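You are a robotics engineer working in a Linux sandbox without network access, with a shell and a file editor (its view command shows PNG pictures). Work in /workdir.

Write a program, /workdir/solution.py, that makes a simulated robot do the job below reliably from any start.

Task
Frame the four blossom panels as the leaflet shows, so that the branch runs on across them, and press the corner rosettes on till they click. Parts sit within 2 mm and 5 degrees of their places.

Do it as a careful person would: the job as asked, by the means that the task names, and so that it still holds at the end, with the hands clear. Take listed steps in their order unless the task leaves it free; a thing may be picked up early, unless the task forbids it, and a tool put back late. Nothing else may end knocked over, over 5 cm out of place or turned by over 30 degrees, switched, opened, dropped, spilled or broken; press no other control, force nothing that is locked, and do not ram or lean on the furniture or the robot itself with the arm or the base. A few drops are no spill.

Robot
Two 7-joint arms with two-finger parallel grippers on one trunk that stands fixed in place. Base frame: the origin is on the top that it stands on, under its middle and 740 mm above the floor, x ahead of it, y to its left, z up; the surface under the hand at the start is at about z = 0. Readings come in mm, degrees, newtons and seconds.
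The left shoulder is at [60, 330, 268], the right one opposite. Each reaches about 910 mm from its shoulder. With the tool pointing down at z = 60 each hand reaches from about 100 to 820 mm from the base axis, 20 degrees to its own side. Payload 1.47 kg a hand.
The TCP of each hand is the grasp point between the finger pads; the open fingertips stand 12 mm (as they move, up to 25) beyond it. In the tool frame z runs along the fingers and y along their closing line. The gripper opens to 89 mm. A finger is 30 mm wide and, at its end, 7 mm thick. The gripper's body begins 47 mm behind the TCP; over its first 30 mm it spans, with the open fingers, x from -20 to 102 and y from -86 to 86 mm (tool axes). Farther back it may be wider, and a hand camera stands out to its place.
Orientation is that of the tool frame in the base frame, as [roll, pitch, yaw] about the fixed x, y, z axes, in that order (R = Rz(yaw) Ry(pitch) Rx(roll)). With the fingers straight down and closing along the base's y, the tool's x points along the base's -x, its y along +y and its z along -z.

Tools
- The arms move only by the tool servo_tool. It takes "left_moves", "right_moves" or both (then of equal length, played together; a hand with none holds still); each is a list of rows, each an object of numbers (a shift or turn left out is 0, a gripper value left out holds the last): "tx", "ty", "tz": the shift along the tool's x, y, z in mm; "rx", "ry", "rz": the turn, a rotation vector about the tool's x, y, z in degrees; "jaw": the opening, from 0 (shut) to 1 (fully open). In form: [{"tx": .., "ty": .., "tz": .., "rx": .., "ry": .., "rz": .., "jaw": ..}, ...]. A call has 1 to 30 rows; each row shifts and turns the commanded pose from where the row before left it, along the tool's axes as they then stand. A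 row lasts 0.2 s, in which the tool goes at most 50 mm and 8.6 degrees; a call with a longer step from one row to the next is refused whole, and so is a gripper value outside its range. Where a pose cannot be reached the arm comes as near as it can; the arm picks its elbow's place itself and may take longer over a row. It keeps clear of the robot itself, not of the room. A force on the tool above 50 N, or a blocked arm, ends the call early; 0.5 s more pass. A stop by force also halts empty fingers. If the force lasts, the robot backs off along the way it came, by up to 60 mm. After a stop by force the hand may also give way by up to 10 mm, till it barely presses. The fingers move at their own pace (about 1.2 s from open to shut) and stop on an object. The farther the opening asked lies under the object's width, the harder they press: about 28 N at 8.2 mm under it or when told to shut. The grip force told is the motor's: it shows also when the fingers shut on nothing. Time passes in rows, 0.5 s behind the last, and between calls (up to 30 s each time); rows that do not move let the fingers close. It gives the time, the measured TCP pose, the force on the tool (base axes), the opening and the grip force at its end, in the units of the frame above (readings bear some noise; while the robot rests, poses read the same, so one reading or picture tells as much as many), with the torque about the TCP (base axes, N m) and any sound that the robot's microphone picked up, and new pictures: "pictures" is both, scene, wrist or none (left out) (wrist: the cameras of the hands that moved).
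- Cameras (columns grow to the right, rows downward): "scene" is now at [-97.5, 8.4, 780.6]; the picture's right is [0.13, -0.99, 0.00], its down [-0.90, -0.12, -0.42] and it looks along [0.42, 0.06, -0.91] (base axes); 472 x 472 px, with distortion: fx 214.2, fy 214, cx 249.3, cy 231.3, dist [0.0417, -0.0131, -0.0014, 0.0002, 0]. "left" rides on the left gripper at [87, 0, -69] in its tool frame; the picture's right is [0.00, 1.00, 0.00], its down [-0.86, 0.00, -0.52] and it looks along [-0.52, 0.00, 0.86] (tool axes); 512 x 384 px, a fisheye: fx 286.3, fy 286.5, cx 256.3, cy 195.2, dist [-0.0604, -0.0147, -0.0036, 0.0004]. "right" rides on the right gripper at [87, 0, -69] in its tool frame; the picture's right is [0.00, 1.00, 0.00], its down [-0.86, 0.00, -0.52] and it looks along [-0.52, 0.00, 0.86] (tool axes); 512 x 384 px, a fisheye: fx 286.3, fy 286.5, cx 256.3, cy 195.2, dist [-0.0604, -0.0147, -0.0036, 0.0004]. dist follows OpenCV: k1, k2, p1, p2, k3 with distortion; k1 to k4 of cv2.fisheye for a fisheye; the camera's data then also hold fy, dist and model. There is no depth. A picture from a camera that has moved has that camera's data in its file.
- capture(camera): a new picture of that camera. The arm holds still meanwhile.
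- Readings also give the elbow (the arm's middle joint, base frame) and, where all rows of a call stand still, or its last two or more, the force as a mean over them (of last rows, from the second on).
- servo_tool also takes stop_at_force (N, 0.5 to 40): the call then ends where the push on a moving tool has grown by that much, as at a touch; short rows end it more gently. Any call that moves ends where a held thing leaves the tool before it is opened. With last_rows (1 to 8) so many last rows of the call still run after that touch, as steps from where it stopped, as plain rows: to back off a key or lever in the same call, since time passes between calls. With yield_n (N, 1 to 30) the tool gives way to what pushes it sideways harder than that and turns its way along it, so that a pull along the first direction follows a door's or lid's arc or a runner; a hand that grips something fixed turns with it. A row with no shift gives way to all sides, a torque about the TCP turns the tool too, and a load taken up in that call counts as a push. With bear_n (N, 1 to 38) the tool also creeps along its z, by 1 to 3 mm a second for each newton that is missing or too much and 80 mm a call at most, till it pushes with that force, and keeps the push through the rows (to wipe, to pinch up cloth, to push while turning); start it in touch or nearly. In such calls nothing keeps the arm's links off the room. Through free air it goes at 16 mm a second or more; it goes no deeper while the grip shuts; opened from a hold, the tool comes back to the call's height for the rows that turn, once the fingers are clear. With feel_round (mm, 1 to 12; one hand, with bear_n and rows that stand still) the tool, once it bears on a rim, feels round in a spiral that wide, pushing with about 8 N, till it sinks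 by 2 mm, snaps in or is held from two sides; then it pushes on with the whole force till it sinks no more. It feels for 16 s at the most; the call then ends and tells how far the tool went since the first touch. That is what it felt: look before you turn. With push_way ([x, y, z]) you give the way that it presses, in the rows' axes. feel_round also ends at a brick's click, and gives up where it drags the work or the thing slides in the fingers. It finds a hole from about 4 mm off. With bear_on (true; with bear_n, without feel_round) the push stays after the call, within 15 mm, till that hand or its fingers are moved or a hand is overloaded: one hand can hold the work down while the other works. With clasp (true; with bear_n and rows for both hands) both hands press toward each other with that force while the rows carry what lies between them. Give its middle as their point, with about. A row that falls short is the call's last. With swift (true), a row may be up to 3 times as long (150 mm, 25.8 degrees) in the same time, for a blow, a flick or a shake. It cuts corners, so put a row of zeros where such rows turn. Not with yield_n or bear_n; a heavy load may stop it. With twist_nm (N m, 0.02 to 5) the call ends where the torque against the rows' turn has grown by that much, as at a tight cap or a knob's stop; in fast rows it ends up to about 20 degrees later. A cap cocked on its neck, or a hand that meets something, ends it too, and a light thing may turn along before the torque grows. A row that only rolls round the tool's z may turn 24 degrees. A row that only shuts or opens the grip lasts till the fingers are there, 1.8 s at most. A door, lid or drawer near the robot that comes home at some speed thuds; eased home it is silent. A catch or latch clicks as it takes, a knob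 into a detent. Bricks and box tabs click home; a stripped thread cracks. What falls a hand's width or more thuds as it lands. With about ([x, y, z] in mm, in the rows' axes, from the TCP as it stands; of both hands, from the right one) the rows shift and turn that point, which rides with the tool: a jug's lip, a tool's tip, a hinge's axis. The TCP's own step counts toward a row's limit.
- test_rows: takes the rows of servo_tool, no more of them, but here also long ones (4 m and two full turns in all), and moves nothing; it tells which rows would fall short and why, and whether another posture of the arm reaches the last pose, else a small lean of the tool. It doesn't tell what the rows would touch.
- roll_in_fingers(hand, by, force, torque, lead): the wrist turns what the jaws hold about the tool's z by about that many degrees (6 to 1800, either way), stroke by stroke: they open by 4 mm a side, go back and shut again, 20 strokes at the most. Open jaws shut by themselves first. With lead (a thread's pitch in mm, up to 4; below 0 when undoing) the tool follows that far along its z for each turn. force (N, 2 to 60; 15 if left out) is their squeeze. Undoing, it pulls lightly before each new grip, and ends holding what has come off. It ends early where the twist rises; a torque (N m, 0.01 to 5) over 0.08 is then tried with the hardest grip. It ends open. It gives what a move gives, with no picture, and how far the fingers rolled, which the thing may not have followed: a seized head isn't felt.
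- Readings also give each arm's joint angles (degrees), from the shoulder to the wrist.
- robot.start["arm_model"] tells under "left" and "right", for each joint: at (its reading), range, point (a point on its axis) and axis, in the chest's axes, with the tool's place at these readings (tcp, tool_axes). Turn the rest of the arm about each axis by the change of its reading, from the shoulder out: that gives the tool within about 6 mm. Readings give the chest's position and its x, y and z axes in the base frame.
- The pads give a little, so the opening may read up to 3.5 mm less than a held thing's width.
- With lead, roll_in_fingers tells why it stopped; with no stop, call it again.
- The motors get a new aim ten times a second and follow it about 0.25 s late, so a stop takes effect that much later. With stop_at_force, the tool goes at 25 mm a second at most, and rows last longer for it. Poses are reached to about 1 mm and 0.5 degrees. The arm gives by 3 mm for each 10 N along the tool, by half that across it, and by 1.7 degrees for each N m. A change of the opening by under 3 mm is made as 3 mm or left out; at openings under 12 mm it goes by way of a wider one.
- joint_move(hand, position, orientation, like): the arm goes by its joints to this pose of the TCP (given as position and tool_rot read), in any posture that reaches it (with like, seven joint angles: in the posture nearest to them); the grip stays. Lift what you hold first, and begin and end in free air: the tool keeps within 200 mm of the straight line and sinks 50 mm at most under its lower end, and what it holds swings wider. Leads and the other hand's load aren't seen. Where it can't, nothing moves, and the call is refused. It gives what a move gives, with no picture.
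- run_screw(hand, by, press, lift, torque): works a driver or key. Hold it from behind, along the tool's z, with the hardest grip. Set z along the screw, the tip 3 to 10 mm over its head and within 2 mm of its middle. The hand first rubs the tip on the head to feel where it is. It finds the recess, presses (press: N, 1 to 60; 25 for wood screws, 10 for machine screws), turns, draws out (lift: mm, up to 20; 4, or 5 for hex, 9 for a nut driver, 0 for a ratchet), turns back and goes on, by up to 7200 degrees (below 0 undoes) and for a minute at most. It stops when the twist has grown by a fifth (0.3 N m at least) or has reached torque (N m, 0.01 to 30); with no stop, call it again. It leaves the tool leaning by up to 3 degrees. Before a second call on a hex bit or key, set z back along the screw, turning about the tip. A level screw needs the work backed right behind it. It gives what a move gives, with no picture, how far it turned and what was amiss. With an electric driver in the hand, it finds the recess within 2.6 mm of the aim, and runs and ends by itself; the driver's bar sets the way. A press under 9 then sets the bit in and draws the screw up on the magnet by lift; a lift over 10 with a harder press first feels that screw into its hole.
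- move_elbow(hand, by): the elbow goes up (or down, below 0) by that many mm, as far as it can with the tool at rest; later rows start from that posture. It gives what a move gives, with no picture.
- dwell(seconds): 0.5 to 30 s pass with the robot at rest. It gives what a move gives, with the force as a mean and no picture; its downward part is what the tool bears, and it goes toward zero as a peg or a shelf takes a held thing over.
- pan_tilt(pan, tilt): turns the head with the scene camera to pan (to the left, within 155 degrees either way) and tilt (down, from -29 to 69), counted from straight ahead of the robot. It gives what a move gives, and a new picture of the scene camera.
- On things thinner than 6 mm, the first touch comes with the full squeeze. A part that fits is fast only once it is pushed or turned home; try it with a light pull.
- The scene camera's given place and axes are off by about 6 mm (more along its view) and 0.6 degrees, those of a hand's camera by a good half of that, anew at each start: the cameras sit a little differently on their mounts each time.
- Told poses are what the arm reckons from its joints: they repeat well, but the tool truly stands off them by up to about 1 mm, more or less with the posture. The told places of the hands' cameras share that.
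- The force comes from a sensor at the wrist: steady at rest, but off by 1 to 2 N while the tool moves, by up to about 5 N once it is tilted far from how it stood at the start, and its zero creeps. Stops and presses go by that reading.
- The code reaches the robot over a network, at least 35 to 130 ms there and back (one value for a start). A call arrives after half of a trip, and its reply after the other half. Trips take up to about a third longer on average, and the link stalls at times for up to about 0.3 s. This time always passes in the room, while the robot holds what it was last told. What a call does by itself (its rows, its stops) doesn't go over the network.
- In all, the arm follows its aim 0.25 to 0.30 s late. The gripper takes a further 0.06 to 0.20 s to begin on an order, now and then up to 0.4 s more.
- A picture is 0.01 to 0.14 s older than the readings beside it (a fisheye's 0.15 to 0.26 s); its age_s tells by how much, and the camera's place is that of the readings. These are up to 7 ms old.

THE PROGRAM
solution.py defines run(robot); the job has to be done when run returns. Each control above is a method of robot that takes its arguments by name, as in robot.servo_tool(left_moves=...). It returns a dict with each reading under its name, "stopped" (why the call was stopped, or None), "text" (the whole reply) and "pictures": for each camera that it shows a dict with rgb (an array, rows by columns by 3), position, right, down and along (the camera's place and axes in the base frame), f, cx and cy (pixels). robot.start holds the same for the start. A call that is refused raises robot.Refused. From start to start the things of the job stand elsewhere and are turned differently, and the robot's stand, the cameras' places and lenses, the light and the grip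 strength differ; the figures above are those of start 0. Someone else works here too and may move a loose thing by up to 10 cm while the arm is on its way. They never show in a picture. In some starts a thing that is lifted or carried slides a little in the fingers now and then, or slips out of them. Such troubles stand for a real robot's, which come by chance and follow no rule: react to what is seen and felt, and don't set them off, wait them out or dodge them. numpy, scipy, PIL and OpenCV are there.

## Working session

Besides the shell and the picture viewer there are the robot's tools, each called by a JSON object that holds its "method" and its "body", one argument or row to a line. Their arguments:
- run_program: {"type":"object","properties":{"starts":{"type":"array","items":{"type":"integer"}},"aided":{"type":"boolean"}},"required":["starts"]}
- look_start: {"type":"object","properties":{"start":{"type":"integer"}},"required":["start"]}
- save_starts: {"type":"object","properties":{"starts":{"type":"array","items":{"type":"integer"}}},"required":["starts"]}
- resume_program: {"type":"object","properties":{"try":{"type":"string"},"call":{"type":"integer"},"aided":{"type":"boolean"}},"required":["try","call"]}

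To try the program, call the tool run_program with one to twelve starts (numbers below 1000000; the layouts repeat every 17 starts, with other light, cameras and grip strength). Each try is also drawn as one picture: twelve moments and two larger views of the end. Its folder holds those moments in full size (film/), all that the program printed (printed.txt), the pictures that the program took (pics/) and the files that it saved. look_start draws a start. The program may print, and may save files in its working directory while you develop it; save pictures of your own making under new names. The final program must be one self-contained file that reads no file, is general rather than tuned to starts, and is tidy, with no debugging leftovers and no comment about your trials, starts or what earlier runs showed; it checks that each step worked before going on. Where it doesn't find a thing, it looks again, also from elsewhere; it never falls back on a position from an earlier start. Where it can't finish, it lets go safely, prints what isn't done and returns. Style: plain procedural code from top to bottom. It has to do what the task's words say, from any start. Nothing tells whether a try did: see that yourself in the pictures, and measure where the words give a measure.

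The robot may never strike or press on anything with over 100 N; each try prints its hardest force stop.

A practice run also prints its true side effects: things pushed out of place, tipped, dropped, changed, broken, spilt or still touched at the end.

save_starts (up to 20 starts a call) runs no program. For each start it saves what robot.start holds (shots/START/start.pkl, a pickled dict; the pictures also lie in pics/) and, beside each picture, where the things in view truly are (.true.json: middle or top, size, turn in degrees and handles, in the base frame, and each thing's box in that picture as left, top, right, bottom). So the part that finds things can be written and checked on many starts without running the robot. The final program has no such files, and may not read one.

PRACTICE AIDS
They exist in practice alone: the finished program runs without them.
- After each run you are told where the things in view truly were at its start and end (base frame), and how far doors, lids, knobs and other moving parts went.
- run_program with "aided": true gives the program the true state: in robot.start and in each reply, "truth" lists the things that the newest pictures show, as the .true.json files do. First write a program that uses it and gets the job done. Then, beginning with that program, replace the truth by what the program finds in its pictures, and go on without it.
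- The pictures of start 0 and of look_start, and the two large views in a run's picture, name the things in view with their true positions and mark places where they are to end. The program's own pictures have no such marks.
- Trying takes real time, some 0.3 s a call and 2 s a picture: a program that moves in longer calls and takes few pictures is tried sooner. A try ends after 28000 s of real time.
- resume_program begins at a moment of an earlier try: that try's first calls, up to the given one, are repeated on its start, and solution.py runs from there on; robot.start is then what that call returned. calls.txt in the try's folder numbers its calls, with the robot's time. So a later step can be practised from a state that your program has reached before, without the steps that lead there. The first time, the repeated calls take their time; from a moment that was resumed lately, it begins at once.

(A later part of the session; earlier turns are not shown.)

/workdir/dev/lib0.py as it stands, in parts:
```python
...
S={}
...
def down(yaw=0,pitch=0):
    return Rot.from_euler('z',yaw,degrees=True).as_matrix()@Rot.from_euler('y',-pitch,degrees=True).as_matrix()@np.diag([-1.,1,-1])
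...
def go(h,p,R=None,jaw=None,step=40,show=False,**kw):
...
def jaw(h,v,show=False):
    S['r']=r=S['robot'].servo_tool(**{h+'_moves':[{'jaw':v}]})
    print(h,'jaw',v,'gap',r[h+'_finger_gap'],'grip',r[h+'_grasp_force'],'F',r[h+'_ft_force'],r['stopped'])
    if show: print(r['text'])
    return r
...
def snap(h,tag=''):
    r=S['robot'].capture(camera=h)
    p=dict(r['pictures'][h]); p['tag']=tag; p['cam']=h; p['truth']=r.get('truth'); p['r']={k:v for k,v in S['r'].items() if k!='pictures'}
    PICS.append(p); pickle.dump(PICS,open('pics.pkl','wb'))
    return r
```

View /workdir/dev/a.png

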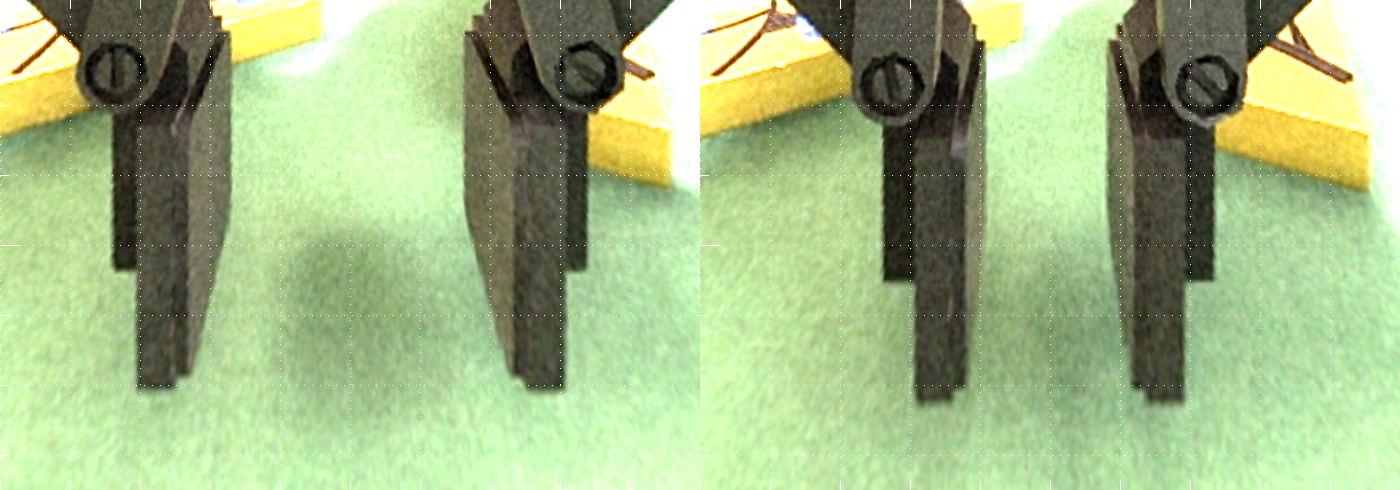

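```bash
cd /workdir; ls -la . dev runs shots | head -100
```

```text
.:
total 36
drwxr-xr-x  7 agent agent 4096 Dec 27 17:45 .
drwxr-xr-x 22 root  root  4096 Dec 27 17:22 ..
drwxr-xr-x  2 agent agent 4096 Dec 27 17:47 dev
drwxr-xr-x  2 agent agent 4096 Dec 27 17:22 pics
drwxr-xr-x  8 agent agent 4096 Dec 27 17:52 runs
drwxr-xr-x 19 agent agent 4096 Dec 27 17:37 shots
-rw-r--r--  1 agent agent 2728 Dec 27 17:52 solution.py
drwxr-xr-x  3 agent agent 4096 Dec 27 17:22 start0

dev:
total 21812
drwxr-xr-x 2 agent agent     4096 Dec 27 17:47 .
drwxr-xr-x 7 agent agent     4096 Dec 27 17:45 ..
-rw-r--r-- 1 agent agent   752467 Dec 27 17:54 a.png
-rw-r--r-- 1 agent agent  2235299 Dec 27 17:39 b.png
-rw-r--r-- 1 agent agent     3514 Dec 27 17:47 cal.py
-rw-r--r-- 1 agent agent     1803 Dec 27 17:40 cam.py
-rw-r--r-- 1 agent agent      890 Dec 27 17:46 col.py
-rw-r--r-- 1 agent agent     1820 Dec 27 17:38 lib0.py
-rw-r--r-- 1 agent agent      356 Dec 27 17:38 m2.py
-rw-r--r-- 1 agent agent      581 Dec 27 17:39 mont.py
-rw-r--r-- 1 agent agent 15541506 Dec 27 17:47 obs.pkl
-rw-r--r-- 1 agent agent  2037773 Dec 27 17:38 scene0.png
-rw-r--r-- 1 agent agent  1718484 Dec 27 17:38 scene1.png
-rw-r--r-- 1 agent agent      856 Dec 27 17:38 survey.py
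-rw-r--r-- 1 agent agent      846 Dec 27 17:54 t.py

runs:
total 32
drwxr-xr-x 8 agent agent 4096 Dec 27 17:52 .
drwxr-xr-x 7 agent agent 4096 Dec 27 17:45 ..
drwxr-xr-x 3 agent agent 4096 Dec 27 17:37 002_start1
drwxr-xr-x 4 agent agent 4096 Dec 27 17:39 003_start0
drwxr-xr-x 4 agent agent 4096 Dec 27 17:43 004_start0
drwxr-xr-x 4 agent agent 4096 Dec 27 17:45 005_start0
drwxr-xr-x 4 agent agent 4096 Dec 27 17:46 006_start0
drwxr-xr-x 4 agent agent 4096 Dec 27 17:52 007_start1

shots:
total 76
drwxr-xr-x 19 agent agent 4096 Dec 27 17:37 .
drwxr-xr-x  7 agent agent 4096 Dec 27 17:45 ..
drwxr-xr-x  3 agent agent 4096 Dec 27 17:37 0
drwxr-xr-x  3 agent agent 4096 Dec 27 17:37 1
drwxr-xr-x  3 agent agent 4096 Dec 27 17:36 10
drwxr-xr-x  3 agent agent 4096 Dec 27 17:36 11
drwxr-xr-x  3 agent agent 4096 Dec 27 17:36 12
drwxr-xr-x  3 agent agent 4096 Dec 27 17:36 13
drwxr-xr-x  3 agent agent 4096 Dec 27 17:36 14
drwxr-xr-x  3 agent agent 4096 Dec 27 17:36 15
drwxr-xr-x  3 agent agent 4096 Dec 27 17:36 16
drwxr-xr-x  3 agent agent 4096 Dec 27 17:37 2
drwxr-xr-x  3 agent agent 4096 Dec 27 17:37 3
drwxr-xr-x  3 agent agent 4096 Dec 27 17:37 4
drwxr-xr-x  3 agent agent 4096 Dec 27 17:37 5
drwxr-xr-x  3 agent agent 4096 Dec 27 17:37 6
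drwxr-xr-x  3 agent agent 4096 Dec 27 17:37 7
drwxr-xr-x  3 agent agent 4096 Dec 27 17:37 8
drwxr-xr-x  3 agent agent 4096 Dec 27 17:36 9
```

```bash
cd /workdir; cat dev/lib0.py; cat dev/cam.py; cat dev/cal.py; cat dev/mont.py; cat solution.py | head -80
```

```text
import numpy as np, cv2, pickle
from scipy.spatial.transform import Rotation as Rot
S={}
def pose(h):
    r=S['r']; return np.array(r[h+'_position'],float), Rot.from_euler('xyz',r[h+'_tool_rot'],degrees=True).as_matrix()
def down(yaw=0,pitch=0):
    return Rot.from_euler('z',yaw,degrees=True).as_matrix()@Rot.from_euler('y',-pitch,degrees=True).as_matrix()@np.diag([-1.,1,-1])
def rows(p0,R0,p1,R1,step=40,ang=8):
    rv=Rot.from_matrix(R0.T@R1).as_rotvec(degrees=True)
    n=max(1,int(np.ceil(max(np.linalg.norm(p1-p0)/step,np.linalg.norm(rv)/ang))))
    out=[];R=R0
    for i in range(n):
        t=R.T@(p1-p0)/n; w=rv/n
        out.append(dict(tx=t[0],ty=t[1],tz=t[2],rx=w[0],ry=w[1],rz=w[2]))
        R=R@Rot.from_rotvec(w,degrees=True).as_matrix()
    return [{k:float(v) for k,v in r.items()} for r in out]
def go(h,p,R=None,jaw=None,step=40,show=False,**kw):
    p0,R0=pose(h); p=np.array(p,float)
    if R is None: R=R0
    rs=rows(p0,R0,p,R,step)
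    if jaw is not None: rs[0]['jaw']=jaw
    for i in range(0,len(rs),30):
        S['r']=S['robot'].servo_tool(**{h+'_moves':rs[i:i+30]},**kw)
    r=S['r']
    print(h,'->',p.round(1),'got',r[h+'_position'],r[h+'_tool_rot'],'F',r[h+'_ft_force'],'gap',r[h+'_finger_gap'],'stop',r['stopped'],'t',r['clock'])
    if show: print(r['text'])
    return r
def jaw(h,v,show=False):
    S['r']=r=S['robot'].servo_tool(**{h+'_moves':[{'jaw':v}]})
    print(h,'jaw',v,'gap',r[h+'_finger_gap'],'grip',r[h+'_grasp_force'],'F',r[h+'_ft_force'],r['stopped'])
    if show: print(r['text'])
    return r
PICS=[]
def snap(h,tag=''):
    r=S['robot'].capture(camera=h)
    p=dict(r['pictures'][h]); p['tag']=tag; p['cam']=h; p['truth']=r.get('truth'); p['r']={k:v for k,v in S['r'].items() if k!='pictures'}
    PICS.append(p); pickle.dump(PICS,open('pics.pkl','wb'))
    return r
import numpy as np, cv2, pickle
def project(c,P):
    P=np.asarray(P,float); d=P-np.asarray(c['position'])
    x,y,z=d@np.asarray(c['right']),d@np.asarray(c['down']),d@np.asarray(c['along'])
    k=c['dist']
    if c['model']=='fisheye':
        r=np.hypot(x,y)+1e-9; t=np.arctan2(r,z); t2=t*t
        s=t*(1+t2*(k[0]+t2*(k[1]+t2*(k[2]+t2*k[3]))))/r
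        u,v=x*s,y*s
    else:
        x,y=x/z,y/z; r2=x*x+y*y; s=1+r2*(k[0]+r2*(k[1]+r2*k[4]))
        u=x*s+2*k[2]*x*y+k[3]*(r2+2*x*x); v=y*s+k[2]*(r2+2*y*y)+2*k[3]*x*y
    return np.stack([u*c['f']+c['cx'],v*c['fy']+c['cy']],-1)
def ray(c,uv):
    uv=np.asarray(uv,float); u=(uv[...,0]-c['cx'])/c['f']; v=(uv[...,1]-c['cy'])/c['fy']; k=c['dist']
    rd=np.hypot(u,v)+1e-9; t=rd.copy()
    for _ in range(12):
        t2=t*t; t=rd/(1+t2*(k[0]+t2*(k[1]+t2*(k[2]+t2*k[3]))))
    s=np.sin(t)/rd
    return (u*s)[...,None]*np.asarray(c['right'])+(v*s)[...,None]*np.asarray(c['down'])+np.cos(t)[...,None]*np.asarray(c['along'])
def onplane(c,uv,z):
    d=ray(c,uv); p=np.asarray(c['position']); return p+d*((z-p[2])/d[...,2])[...,None]
def rect(c,ctr,yaw,z,w,h,res):
    a=np.radians(yaw); ex=np.array([np.cos(a),np.sin(a),0]); ey=np.array([-np.sin(a),np.cos(a),0])
    X,Y=np.meshgrid((np.arange(int(w/res))+.5)*res-w/2,h/2-(np.arange(int(h/res))+.5)*res)
    P=np.array([ctr[0],ctr[1],z])+X[...,None]*ex+Y[...,None]*ey
    uv=project(c,P).astype(np.float32)
    return cv2.remap(c['rgb'],uv[...,0],uv[...,1],cv2.INTER_CUBIC)
def grid(im,w,h,res,st=10):
    im=im.copy()
    for x in np.arange(-(w//2//st)*st,w/2,st):
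        c=int((x+w/2)/res); im[:8 if x%50 else 20,c]=255; im[-8:,c]=255; im[::8,c]=255
    for y in np.arange(-(h//2//st)*st,h/2,st):
        r=min(int((h/2-y)/res),im.shape[0]-1); im[r,:8 if y%50 else 20]=255; im[r,::8]=255
    return im
import sys; sys.path.insert(0,'dev')
from cam import *
from scipy.spatial.transform import Rotation as Rot
from scipy.optimize import least_squares
from scipy.ndimage import map_coordinates, gaussian_filter1d
np.set_printoptions(suppress=True,linewidth=200,precision=2)
def T(R,p): M=np.eye(4); M[:3,:3]=R; M[:3,3]=p; return M
def exp6(v): return T(Rot.from_rotvec(v[3:6],degrees=True).as_matrix(),v[:3])
def log6(M): return np.r_[M[:3,3],Rot.from_matrix(M[:3,:3]).as_rotvec(degrees=True)]
def camT(p):
    U,_,V=np.linalg.svd(np.array([p['right'],p['down'],p['along']]).T); return T(U@V,p['position'])
def proj(p,C,X):
    return project(dict(p,position=C[:3,3],right=C[:3,0],down=C[:3,1],along=C[:3,2]),X)
def pockets(eye,g):
    w,l,pitch,zf,zt=g; P=[];N=[]
    for k in range(4):
        cx=(k-1.5)*pitch
        for n,half,ln,m in(((1,0),w,l,14),((-1,0),w,l,14),((0,1),l,w,6),((0,-1),l,w,6)):
            n=np.array(n); t=np.array([-n[1],n[0]])
            xy=np.array([cx,0])+n*half/2+np.linspace(-.42,.42,m)[:,None]*ln*t
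            z=zf if (eye[:2]-xy[0])@n<0 else zt
            P.append(np.c_[xy,np.full(m,z)]); N.append(np.tile([*n,0],(m,1)))
    return np.vstack(P),np.vstack(N).astype(float)
def measure(p,C,P,N,F,rng):
    u=proj(p,C,P); t=proj(p,C,P+np.cross([0,0,1],N))-u; t/=np.linalg.norm(t,axis=1)[:,None]
    n=t[:,::-1]*[1,-1]; n*=np.sign(((proj(p,C,P+N)-u)*n).sum(1))[:,None]
    s=np.arange(-rng-1,rng+1.01,.25)
    pr=0
    for o in(-1.5,0,1.5):
        q=u[:,None]+s[None,:,None]*n[:,None]+o*t[:,None]
        pr=pr+map_coordinates(F,[q[...,1],q[...,0]],order=1,mode='nearest')/3
    g=-gaussian_filter1d(pr,3,axis=1,order=1,mode='nearest')*4
    i=np.clip(g[:,4:-4].argmax(1)+4,1,len(s)-2); r=np.arange(len(i))
    d=s[i]+.125*(g[r,i-1]-g[r,i+1])/np.minimum(g[r,i-1]-2*g[r,i]+g[r,i+1],-1e-6)
    ok=(g[r,i]>8)&(u[:,0]>8)&(u[:,0]<503)&(u[:,1]>8)&(u[:,1]<375)&(np.hypot(u[:,0]-256,u[:,1]-195)<265)&(abs(d)<rng)
    return u+d[:,None]*n,n,ok
if __name__=='__main__':
  PP=pickle.load(open(sys.argv[1]+'/pics.pkl','rb'))
  B=exp6(np.array([266,78,0,0,0,-93.])); g0=np.array([47.5,141.5,62,9,12])
  obs=[]
  for p in PP:
    F=p['rgb'][...,0].astype(float); C0=np.linalg.inv(B)@camT(p); v=np.zeros(6)
    for rng in(8,4,2,2):
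        C=C0@exp6(v); P,N=pockets(C[:3,3],g0); m,n,ok=measure(p,C,P,N,F,rng)
        r=least_squares(lambda v:((proj(p,C0@exp6(v),P[ok])-m[ok])*n[ok]).sum(1),v,loss='cauchy',f_scale=.3+rng/10); v=r.x
    ok[ok]=abs(r.fun)<1
    obs.append((p,C0@exp6(v),m,n,ok)); 
    h=p['cam']; TT=T(Rot.from_euler('xyz',p['r'][h+'_tool_rot'],degrees=True).as_matrix(),p['r'][h+'_position'])
    print(h,ok.sum(),np.std(r.fun[abs(r.fun)<1]).round(2),v,(np.linalg.inv(TT)@camT(p))[:3,3],camT(p)[:3,3]-(TT@[87,0,-69,1])[:3])
  pickle.dump(obs,open('dev/obs.pkl','wb'))
  for h in('left','right'):
   for src in('cam','tool'):
    O=[o for o in obs if o[0]['cam']==h]
    def base(p):
        if src=='cam': return camT(p)
        C=camT(p); TT=T(Rot.from_euler('xyz',p['r'][h+'_tool_rot'],degrees=True).as_matrix(),p['r'][h+'_position']); C[:3,3]=(TT@[87,0,-69,1])[:3]; return C
    def res(x):
        Bi=np.linalg.inv(B@exp6(x[6:12])); out=[]
        for p,C,m,n,ok in O:
            P,N=pockets(C[:3,3],[x[12],x[13],62,9,12])
            out.append(((proj(p,Bi@base(p)@exp6(x[:6]),P[ok])-m[ok])*n[ok]).sum(1))
        return np.concatenate(out)
    r=least_squares(res,np.r_[np.zeros(12),47.5,141.5]); print(h,src,np.std(r.fun).round(3),'mount',r.x[:6],'board',r.x[6:12],r.x[12:])
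import pickle, sys, numpy as np, cv2
def mont(ims,out,cols=2,sc=1.6,flip=True):
    ims=[cv2.resize(i[::-1,::-1] if flip else i,None,fx=sc,fy=sc,interpolation=cv2.INTER_CUBIC) for i in ims]
    while len(ims)%cols: ims.append(ims[0]*0)
    cv2.imwrite(out,np.vstack([np.hstack(ims[i:i+cols]) for i in range(0,len(ims),cols)])[...,::-1])
if __name__=='__main__':
    P=pickle.load(open(sys.argv[1]+'/pics.pkl','rb'))
    idx=eval(sys.argv[2])
    mont([P[i]['rgb'] for i in idx],sys.argv[3],int(sys.argv[4]) if len(sys.argv)>4 else 2,float(sys.argv[5]) if len(sys.argv)>5 else 1.6)
import numpy as np, cv2, pickle
from scipy.spatial.transform import Rotation as Rot
S={}
def pose(h):
    r=S['r']; return np.array(r[h+'_position'],float), Rot.from_euler('xyz',r[h+'_tool_rot'],degrees=True).as_matrix()
def down(yaw=0,pitch=0):
    return Rot.from_euler('z',yaw,degrees=True).as_matrix()@Rot.from_euler('y',-pitch,degrees=True).as_matrix()@np.diag([-1.,1,-1])
def rows(p0,R0,p1,R1,step=40,ang=8):
    rv=Rot.from_matrix(R0.T@R1).as_rotvec(degrees=True)
    n=max(1,int(np.ceil(max(np.linalg.norm(p1-p0)/step,np.linalg.norm(rv)/ang))))
    out=[];R=R0
    for i in range(n):
        t=R.T@(p1-p0)/n; w=rv/n
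        out.append(dict(tx=t[0],ty=t[1],tz=t[2],rx=w[0],ry=w[1],rz=w[2]))
        R=R@Rot.from_rotvec(w,degrees=True).as_matrix()
    return [{k:float(v) for k,v in r.items()} for r in out]
def go(h,p,R=None,jaw=None,step=40,show=False,**kw):
    p0,R0=pose(h); p=np.array(p,float)
    if R is None: R=R0
    rs=rows(p0,R0,p,R,step)
    if jaw is not None: rs[0]['jaw']=jaw
    for i in range(0,len(rs),30):
        S['r']=S['robot'].servo_tool(**{h+'_moves':rs[i:i+30]},**kw)
    r=S['r']
    print(h,'->',p.round(1),'got',r[h+'_position'],r[h+'_tool_rot'],'F',r[h+'_ft_force'],'gap',r[h+'_finger_gap'],'stop',r['stopped'],'t',r['clock'])
    if show: print(r['text'])
    return r
def jaw(h,v,show=False):
    S['r']=r=S['robot'].servo_tool(**{h+'_moves':[{'jaw':v}]})
    print(h,'jaw',v,'gap',r[h+'_finger_gap'],'grip',r[h+'_grasp_force'],'F',r[h+'_ft_force'],r['stopped'])
    if show: print(r['text'])
    return r
PICS=[]
def snap(h,tag=''):
    r=S['robot'].capture(camera=h)
    p=dict(r['pictures'][h]); p['tag']=tag; p['cam']=h; p['truth']=r.get('truth'); p['r']={k:v for k,v in S['r'].items() if k!='pictures'}
    PICS.append(p); pickle.dump(PICS,open('pics.pkl','wb'))
    return r
def J(h): print('   J',S['r'][h+'_joint angles'],S['r'][h+'_elbow'])
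def rel(h,rs,tag=''):
    r=S['r']=S['robot'].servo_tool(**{h+'_moves':rs})
    print('rel',tag,r[h+'_position'],r[h+'_tool_rot'],r[h+'_joint angles'])
def run(robot):
    S['robot']=robot; S['r']=robot.start
    h='left'; J(h)
    go(h,[450,300,330],down(60)); J(h)
    for i in range(2):
        r=S['r']=robot.move_elbow(hand=h,by=200); J(h); print(r['stopped'],r['clock'],r['text'].split('\n')[0],r['text'].split('\n')[-1])
    go(h,[400,300,100],down(90)); J(h)
    for i in range(12): rel(h,[{'ty':.25}])
    for i in range(8): rel(h,[{'tx':.25}])
    for i in range(8): rel(h,[{'rz':.15}])
    for d in (3,-3,3,-3): rel(h,[{'tx':d,'ty':d,'rz':d/2},{'tx':-d,'ty':-d,'rz':-d/2}],'back')
    for d in (3,-3): rel(h,[{'tx':d*k,'ty':d*k,'rz':d/2*k} for k in (1,-1.6,.9,-.45,.2,-.05)],'dither')
    for i in range(8): rel(h,[{'tz':1}]*2)
```

View /workdir/start0/pics/000_scene.png

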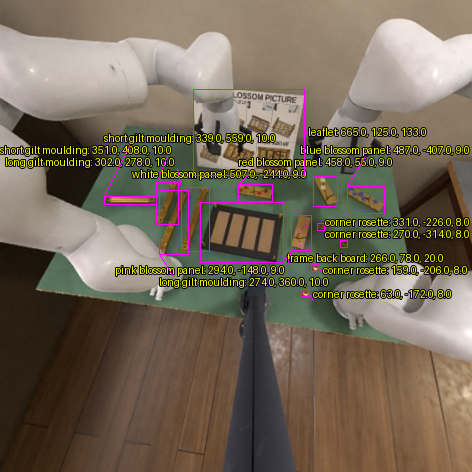

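```bash
cd /workdir; python3 dev/mont.py runs/003_start0 "[7,9,12,13,14,15]" dev/a.png 2 1.5; python3 - <<'E'
import json,glob,pickle
for s in range(17):
    t=json.load(open(f'shots/{s}/pics/000_scene.true.json')) if glob.glob(f'shots/{s}/pics/000_scene.true.json') else None
    if s==0: print(glob.glob(f'shots/{s}/pics/*')); print(json.dumps(t)[:900])
E
```

```text
['shots/0/pics/000_scene.png', 'shots/0/pics/000_left.json', 'shots/0/pics/000_left.png', 'shots/0/pics/000_scene.json', 'shots/0/pics/000_scene.true.json', 'shots/0/pics/000_right.true.json', 'shots/0/pics/000_right.png', 'shots/0/pics/000_left.true.json', 'shots/0/pics/000_right.json']
{"time_s": 0.0, "things": [{"name": "frame back board", "centre": [266.0, 78.0, 20.0], "size": [292.0, 200.0, 40.0], "yaw": -93.0, "tilt": 0, "foot_top_z": [0.0, 40.0], "box": [200, 202, 283, 262]}, {"name": "white blossom panel", "centre": [507.0, -244.0, 9.0], "size": [46.0, 140.0, 19.0], "yaw": -65.0, "tilt": 0, "foot_top_z": [0.0, 19.0], "box": [313, 176, 337, 206]}, {"name": "pink blossom panel", "centre": [294.0, -148.0, 9.0], "size": [46.0, 140.0, 19.0], "yaw": -101.0, "tilt": 0, "foot_top_z": [0.0, 19.0], "box": [291, 215, 311, 250]}, {"name": "red blossom panel", "centre": [458.0, 55.0, 9.0], "size": [46.0, 141.0, 19.0], "yaw": -4.0, "tilt": 0, "foot_top_z": [0.0, 19.0], "box": [238, 184, 272, 201]}, {"name": "blue blossom panel", "centre": [487.0, -407.0, 9.0], "size": [46.0, 145.0, 19.0], "yaw": 150.0, "tilt": 0, "foot_top_z": [0.0, 19.0], "box": [347, 186, 384, 213]}, {"name"
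```

View /workdir/dev/a.png

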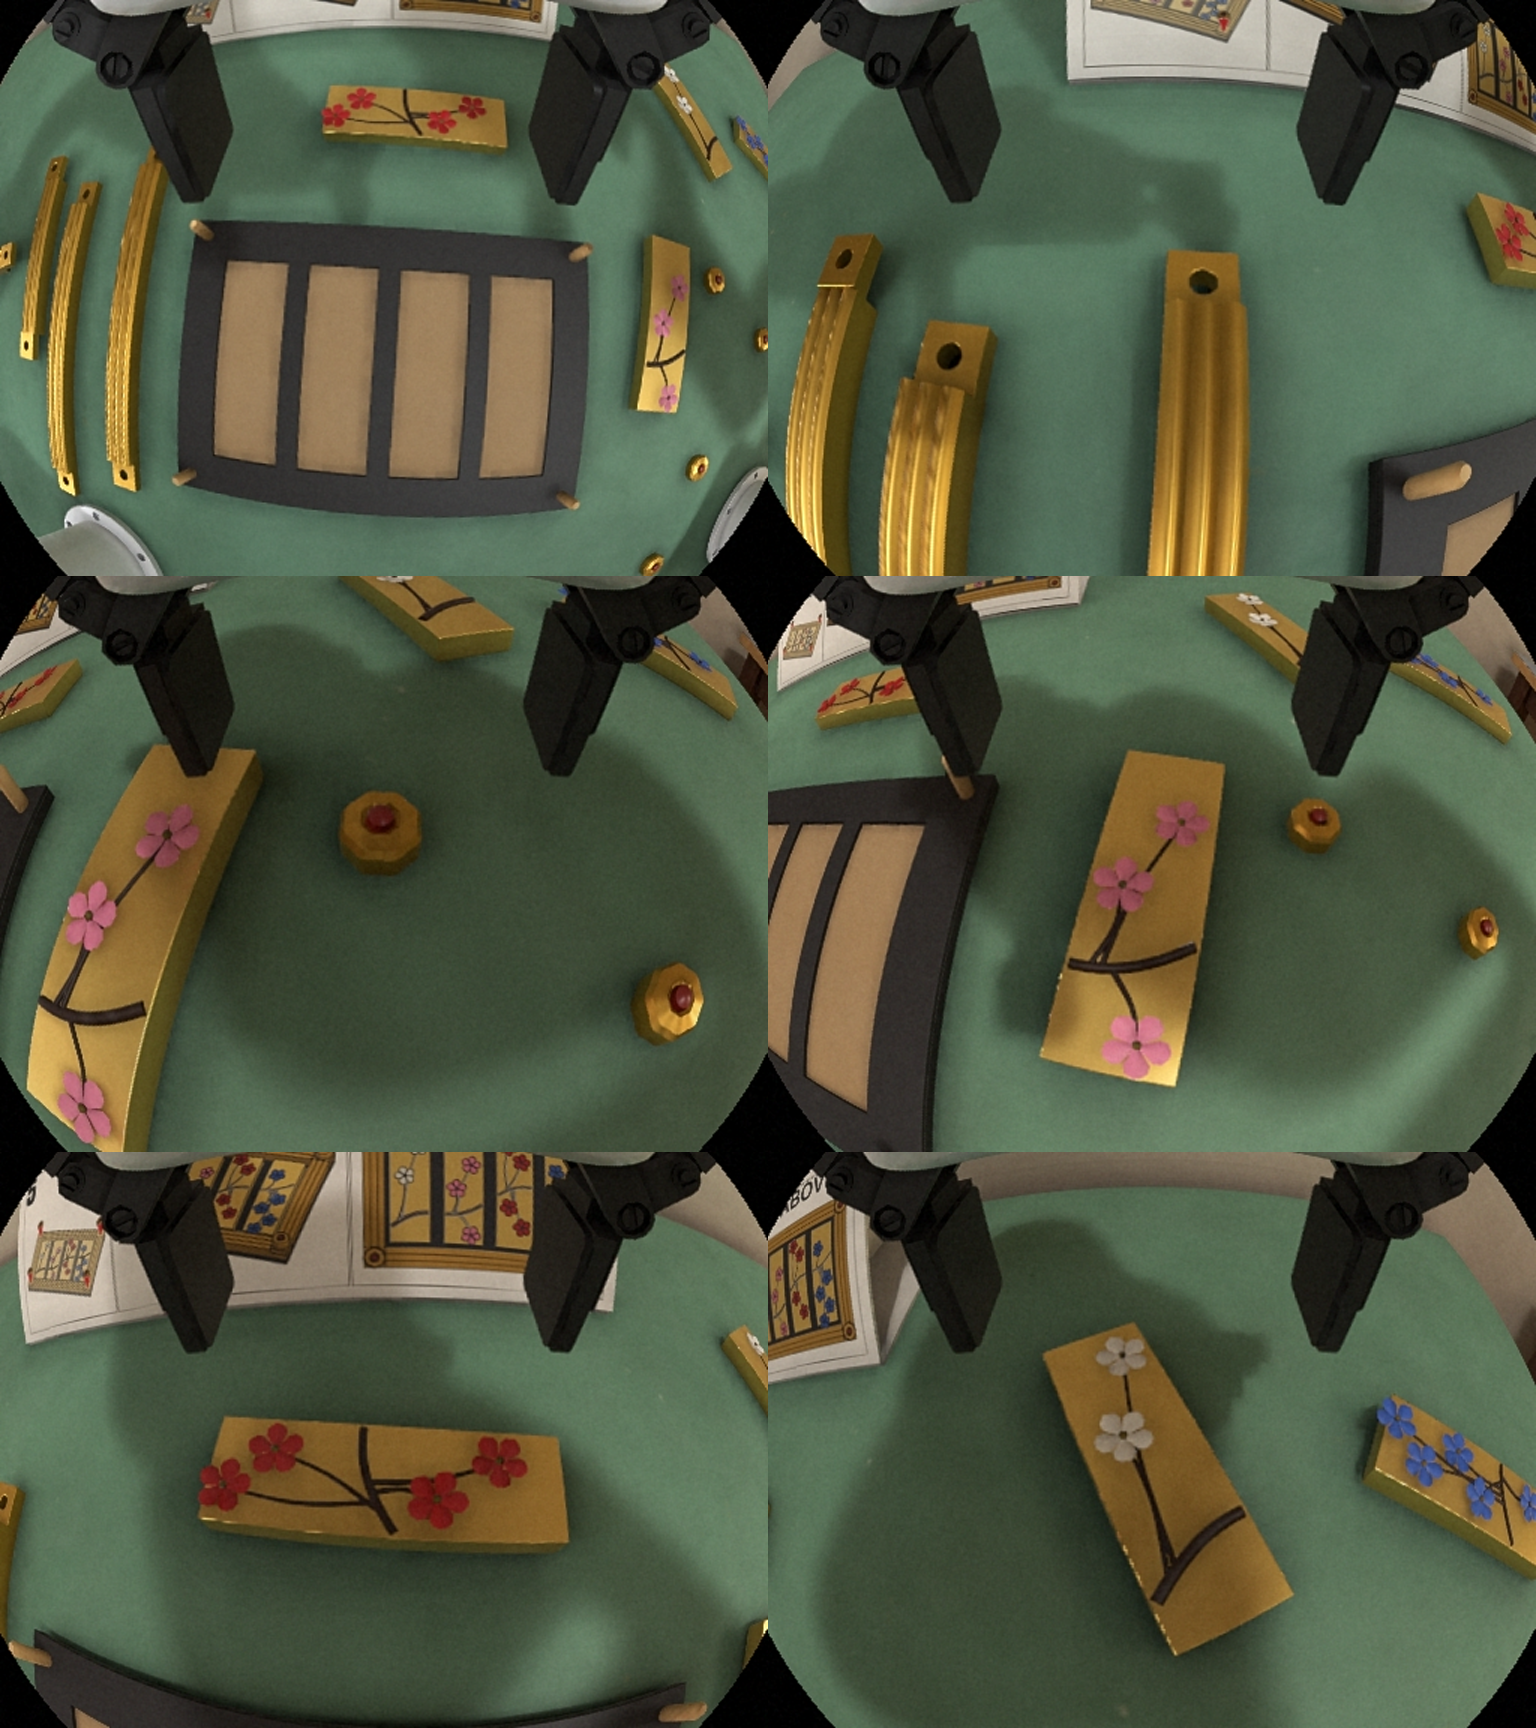

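```bash
cd /workdir; cat > dev/truth.py <<'E'
import json,glob,re
def truth(s):
    out={}
    for f in ('scene','left','right'):
        t=json.load(open(f'/workdir/shots/{s%17}/pics/000_{f}.true.json'))
        for th in t['things']:
            out[(th['name'],tuple(th['centre']))]=th
    return list(out.values())
def short(n):
    return {'frame back board':'board','long gilt moulding':'long','short gilt moulding':'short','corner rosette':'rosette'}.get(n,n.split()[0])
if __name__=='__main__':
    for s in range(17):
        print(s,' '.join('%s(%d,%d,%d)'%(short(t['name'])[:5],t['centre'][0],t['centre'][1],t['yaw']) for t in truth(s)))
E
python3 dev/truth.py; python3 dev/cal.py runs/006_start0 | tail -4
```

```text
0 board(266,78,-93) white(507,-244,-65) pink(294,-148,-101) red(458,55,-4) blue(487,-407,150) long(302,278,-3) short(351,408,180) long(274,360,-3) short(339,559,98) roset(270,-314,31) roset(63,-172,-54) roset(159,-206,-160) roset(331,-226,110) leafl(665,125,-89)
1 board(330,150,-90) white(441,-141,83) pink(237,-82,-61) red(435,-52,84) blue(254,-214,-94) long(302,346,7) short(373,597,-12) long(247,443,-13) short(308,531,2) roset(572,-201,155) roset(124,34,-116) roset(219,-339,140) roset(358,-278,89) leafl(618,207,-91)
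2 board(341,110,26) white(394,-420,-143) pink(253,-101,-87) red(559,-193,75) blue(349,-191,-100) long(338,309,2) short(380,416,0) long(409,369,-1) short(409,509,-179) roset(224,-221,158) roset(360,-281,-87) roset(139,-256,124) roset(526,-298,87) leafl(659,88,-92)
3 board(331,-13,-14) white(477,-487,-111) pink(250,-224,-62) red(425,-218,87) blue(526,-329,129) long(341,179,-3) short(385,464,-17) long(297,254,8) short(394,349,8) roset(282,-312,-149) roset(408,-291,89) roset(600,-229,-73) roset(349,-346,-58) leafl(663,58,-90)
4 board(284,-49,-1) white(650,-335,-147) pink(169,-242,-176) red(286,-576,-104) blue(92,-539,147) long(401,115,1) short(404,258,4) long(379,164,-2) short(348,380,-3) roset(348,-206,-88) roset(337,-466,-90) roset(135,-412,130) roset(351,-291,53) leafl(667,-20,-92)
5 board(365,200,-175) white(615,-208,96) pink(285,-39,-160) red(534,-98,94) blue(487,-381,95) long(406,528,-6) short(366,425,-2) long(356,360,-2) short(397,469,0) roset(203,-300,91) roset(340,-227,11) roset(207,-119,35) roset(229,-186,45) leafl(666,169,-90)
6 board(396,244,-2) white(401,-122,-32) pink(562,-208,-169) red(364,62,-128) blue(149,-43,-92) long(255,402,0) short(388,517,0) long(267,455,-4) short(304,576,-175) roset(179,115,110) roset(281,-276,16) roset(218,-280,-7) roset(187,-200,3) leafl(669,219,-91)
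7 board(236,-114,153) white(668,-325,80) pink(253,-321,-80) red(458,-376,76) blue(190,-489,166) long(389,90,-8) short(357,235,-2) long(388,160,4) short(274,385,-134) roset(446,-286,33) roset(294,-480,82) roset(271,-403,-9) roset(263,-543,-142) leafl(659,16,-90)
8 board(338,-43,-88) white(513,-287,85) pink(109,-14,158) red(499,-426,-105) blue(301,-265,102) long(286,207,-1) short(352,317,1) long(310,260,179) short(325,455,136) roset(392,-383,-94) roset(189,-214,127) roset(485,-172,25) roset(233,-416,162) leafl(621,118,-90)
9 board(336,272,91) white(551,-98,-61) pink(266,-17,64) red(509,30,85) blue(372,-170,-32) long(309,457,2) short(306,582,1) long(312,515,1) short(274,703,-134) roset(89,-96,-76) roset(239,-124,40) roset(267,-181,-14) roset(141,-190,-42) leafl(612,323,-92)
10 board(449,140,-140) white(203,-307,-62) pink(256,-100,-42) red(438,-137,-144) blue(240,326,162) long(556,303,-49) short(726,483,153) long(598,355,-42) short(647,436,-54) roset(195,193,139) roset(193,-53,-13) roset(139,72,21) roset(432,-234,90) leafl(705,54,-131)
11 board(330,-33,-93) white(472,-386,-98) pink(100,-189,105) red(381,-273,-83) blue(195,-329,-66) long(340,150,0) short(343,260,0) long(341,205,5) short(139,351,87) roset(393,-490,53) roset(306,-396,119) roset(625,-423,-172) roset(530,-289,-41) leafl(610,-34,-88)
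12 board(266,99,32) white(597,-146,119) pink(333,-168,-139) red(541,-361,13) blue(284,-416,108) long(391,296,3) short(357,429,-3) long(395,365,5) short(394,571,-108) roset(532,-32,167) roset(174,-169,6) roset(365,-322,-50) roset(287,-289,-18) leafl(661,148,-90)
13 board(367,66,79) white(348,-322,-151) pink(150,36,-156) red(414,-192,96) blue(184,-204,-73) long(280,470,-168) short(330,316,0) long(319,269,3) short(265,389,-176) roset(244,-365,-44) roset(528,-373,68) roset(153,-76,-15) roset(332,-497,125) leafl(607,7,-90)
14 board(357,242,116) white(211,-124,-158) pink(245,39,-139) red(377,-127,31) blue(76,140,-23) long(578,284,-50) short(761,499,-73) long(558,400,142) short(700,376,-57) roset(302,-291,56) roset(45,-125,105) roset(76,-53,-77) roset(137,-2,173) leafl(650,-13,-135)
15 board(341,-5,95) white(531,-380,-176) pink(391,-473,73) red(502,-66,9) blue(353,-299,-63) long(351,207,3) short(397,327,0) long(400,274,0) short(366,390,178) roset(232,-442,106) roset(129,-18,51) roset(529,-233,-69) roset(478,-194,-89) leafl(667,84,-91)
16 board(276,19,-12) white(482,-297,94) pink(210,-188,-89) red(616,-153,79) blue(248,-408,-166) long(397,197,174) short(423,337,3) long(399,262,2) short(379,442,-148) roset(405,-507,-136) roset(370,-277,0) roset(380,-422,-114) roset(555,-413,9) leafl(664,113,-91)
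left cam 0.241 mount [-1.33  0.65  1.95  0.32  0.22 -0.63] board [-0.21 -1.9   0.41  0.03 -0.06  0.23] [ 46.93 140.91]
left tool 0.25 mount [-1.74  0.16  2.6   0.16  0.42 -1.03] board [-0.06 -0.18 -0.01  0.01 -0.    0.68] [ 46.93 140.94]
right cam 0.251 mount [-1.53 -1.45 -0.16  0.2   0.1  -0.11] board [ 1.34  0.36 -0.46 -0.   -0.11 -0.08] [ 46.91 140.88]
right tool 0.264 mount [-1.57 -0.89 -0.5   0.19  0.11 -0.08] board [ 0.5   0.25 -0.26 -0.01 -0.13 -0.11] [ 46.91 140.84]
```

```bash
cd /workdir; cp dev/lib0.py solution.py; cat >> solution.py <<'E'
def sv(h,rs,tag='',**kw):
    r=S['r']=S['robot'].servo_tool(**{h+'_moves':[{k:float(v) for k,v in x.items()} for x in rs]},**kw)
    print(tag,r[h+'_position'],r[h+'_tool_rot'],'F',r[h+'_ft_force'],'T',r[h+'_wrist_torque'],'gap',r[h+'_finger_gap'],r['stopped'],r['clock'])
    return r
def W(x,y,z):
    a=np.radians(-92.35); return np.array([265.9+x*np.cos(a)-y*np.sin(a),77.8+x*np.sin(a)+y*np.cos(a),z])
def run(robot):
    S['robot']=robot; S['r']=robot.start
    h='left'
    go('right',[350,-380,330],down(-60))
    go(h,[435,160,300],down(86)); S['r']=robot.move_elbow(hand=h,by=200)
    go(h,[458,55,100],down(86),jaw=.72); snap(h)
    go(h,[458,55,29.5]); jaw(h,0); snap(h)
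    go(h,[458,55,100]); r=sv(h,[{}]*3,'weigh'); snap(h)
    go(h,W(31,0,100),down(-2.35)); snap(h)
    for dx,dy in((0,0),(1,0),(2,0),(3,0),(-1,0),(-2,0),(0,1.5),(0,3),(0,-1.5),(0,-3)):
        go(h,W(31+dx,dy,48),down(-2.35))
        if dx==0 and dy==0: snap(h)
        sv(h,[{'tz':2}]*8,f'down {dx},{dy}',stop_at_force=5)
        sv(h,[{'tz':-10}])
    go(h,W(31+2.5,2.5,48),down(-2.35))
    sv(h,[{'tz':2}]*8,f'down',stop_at_force=4)
    r=sv(h,[{}]*3,'feel',bear_n=8,feel_round=5); print(r['text'])
    snap(h)
    for i in range(6): sv(h,[{'ty':1}],'side')
    sv(h,[{'ty':-6}],'back')
    jaw(h,.6); go(h,W(31,0,200)); snap(h)
E
```

```text
(no output)
```

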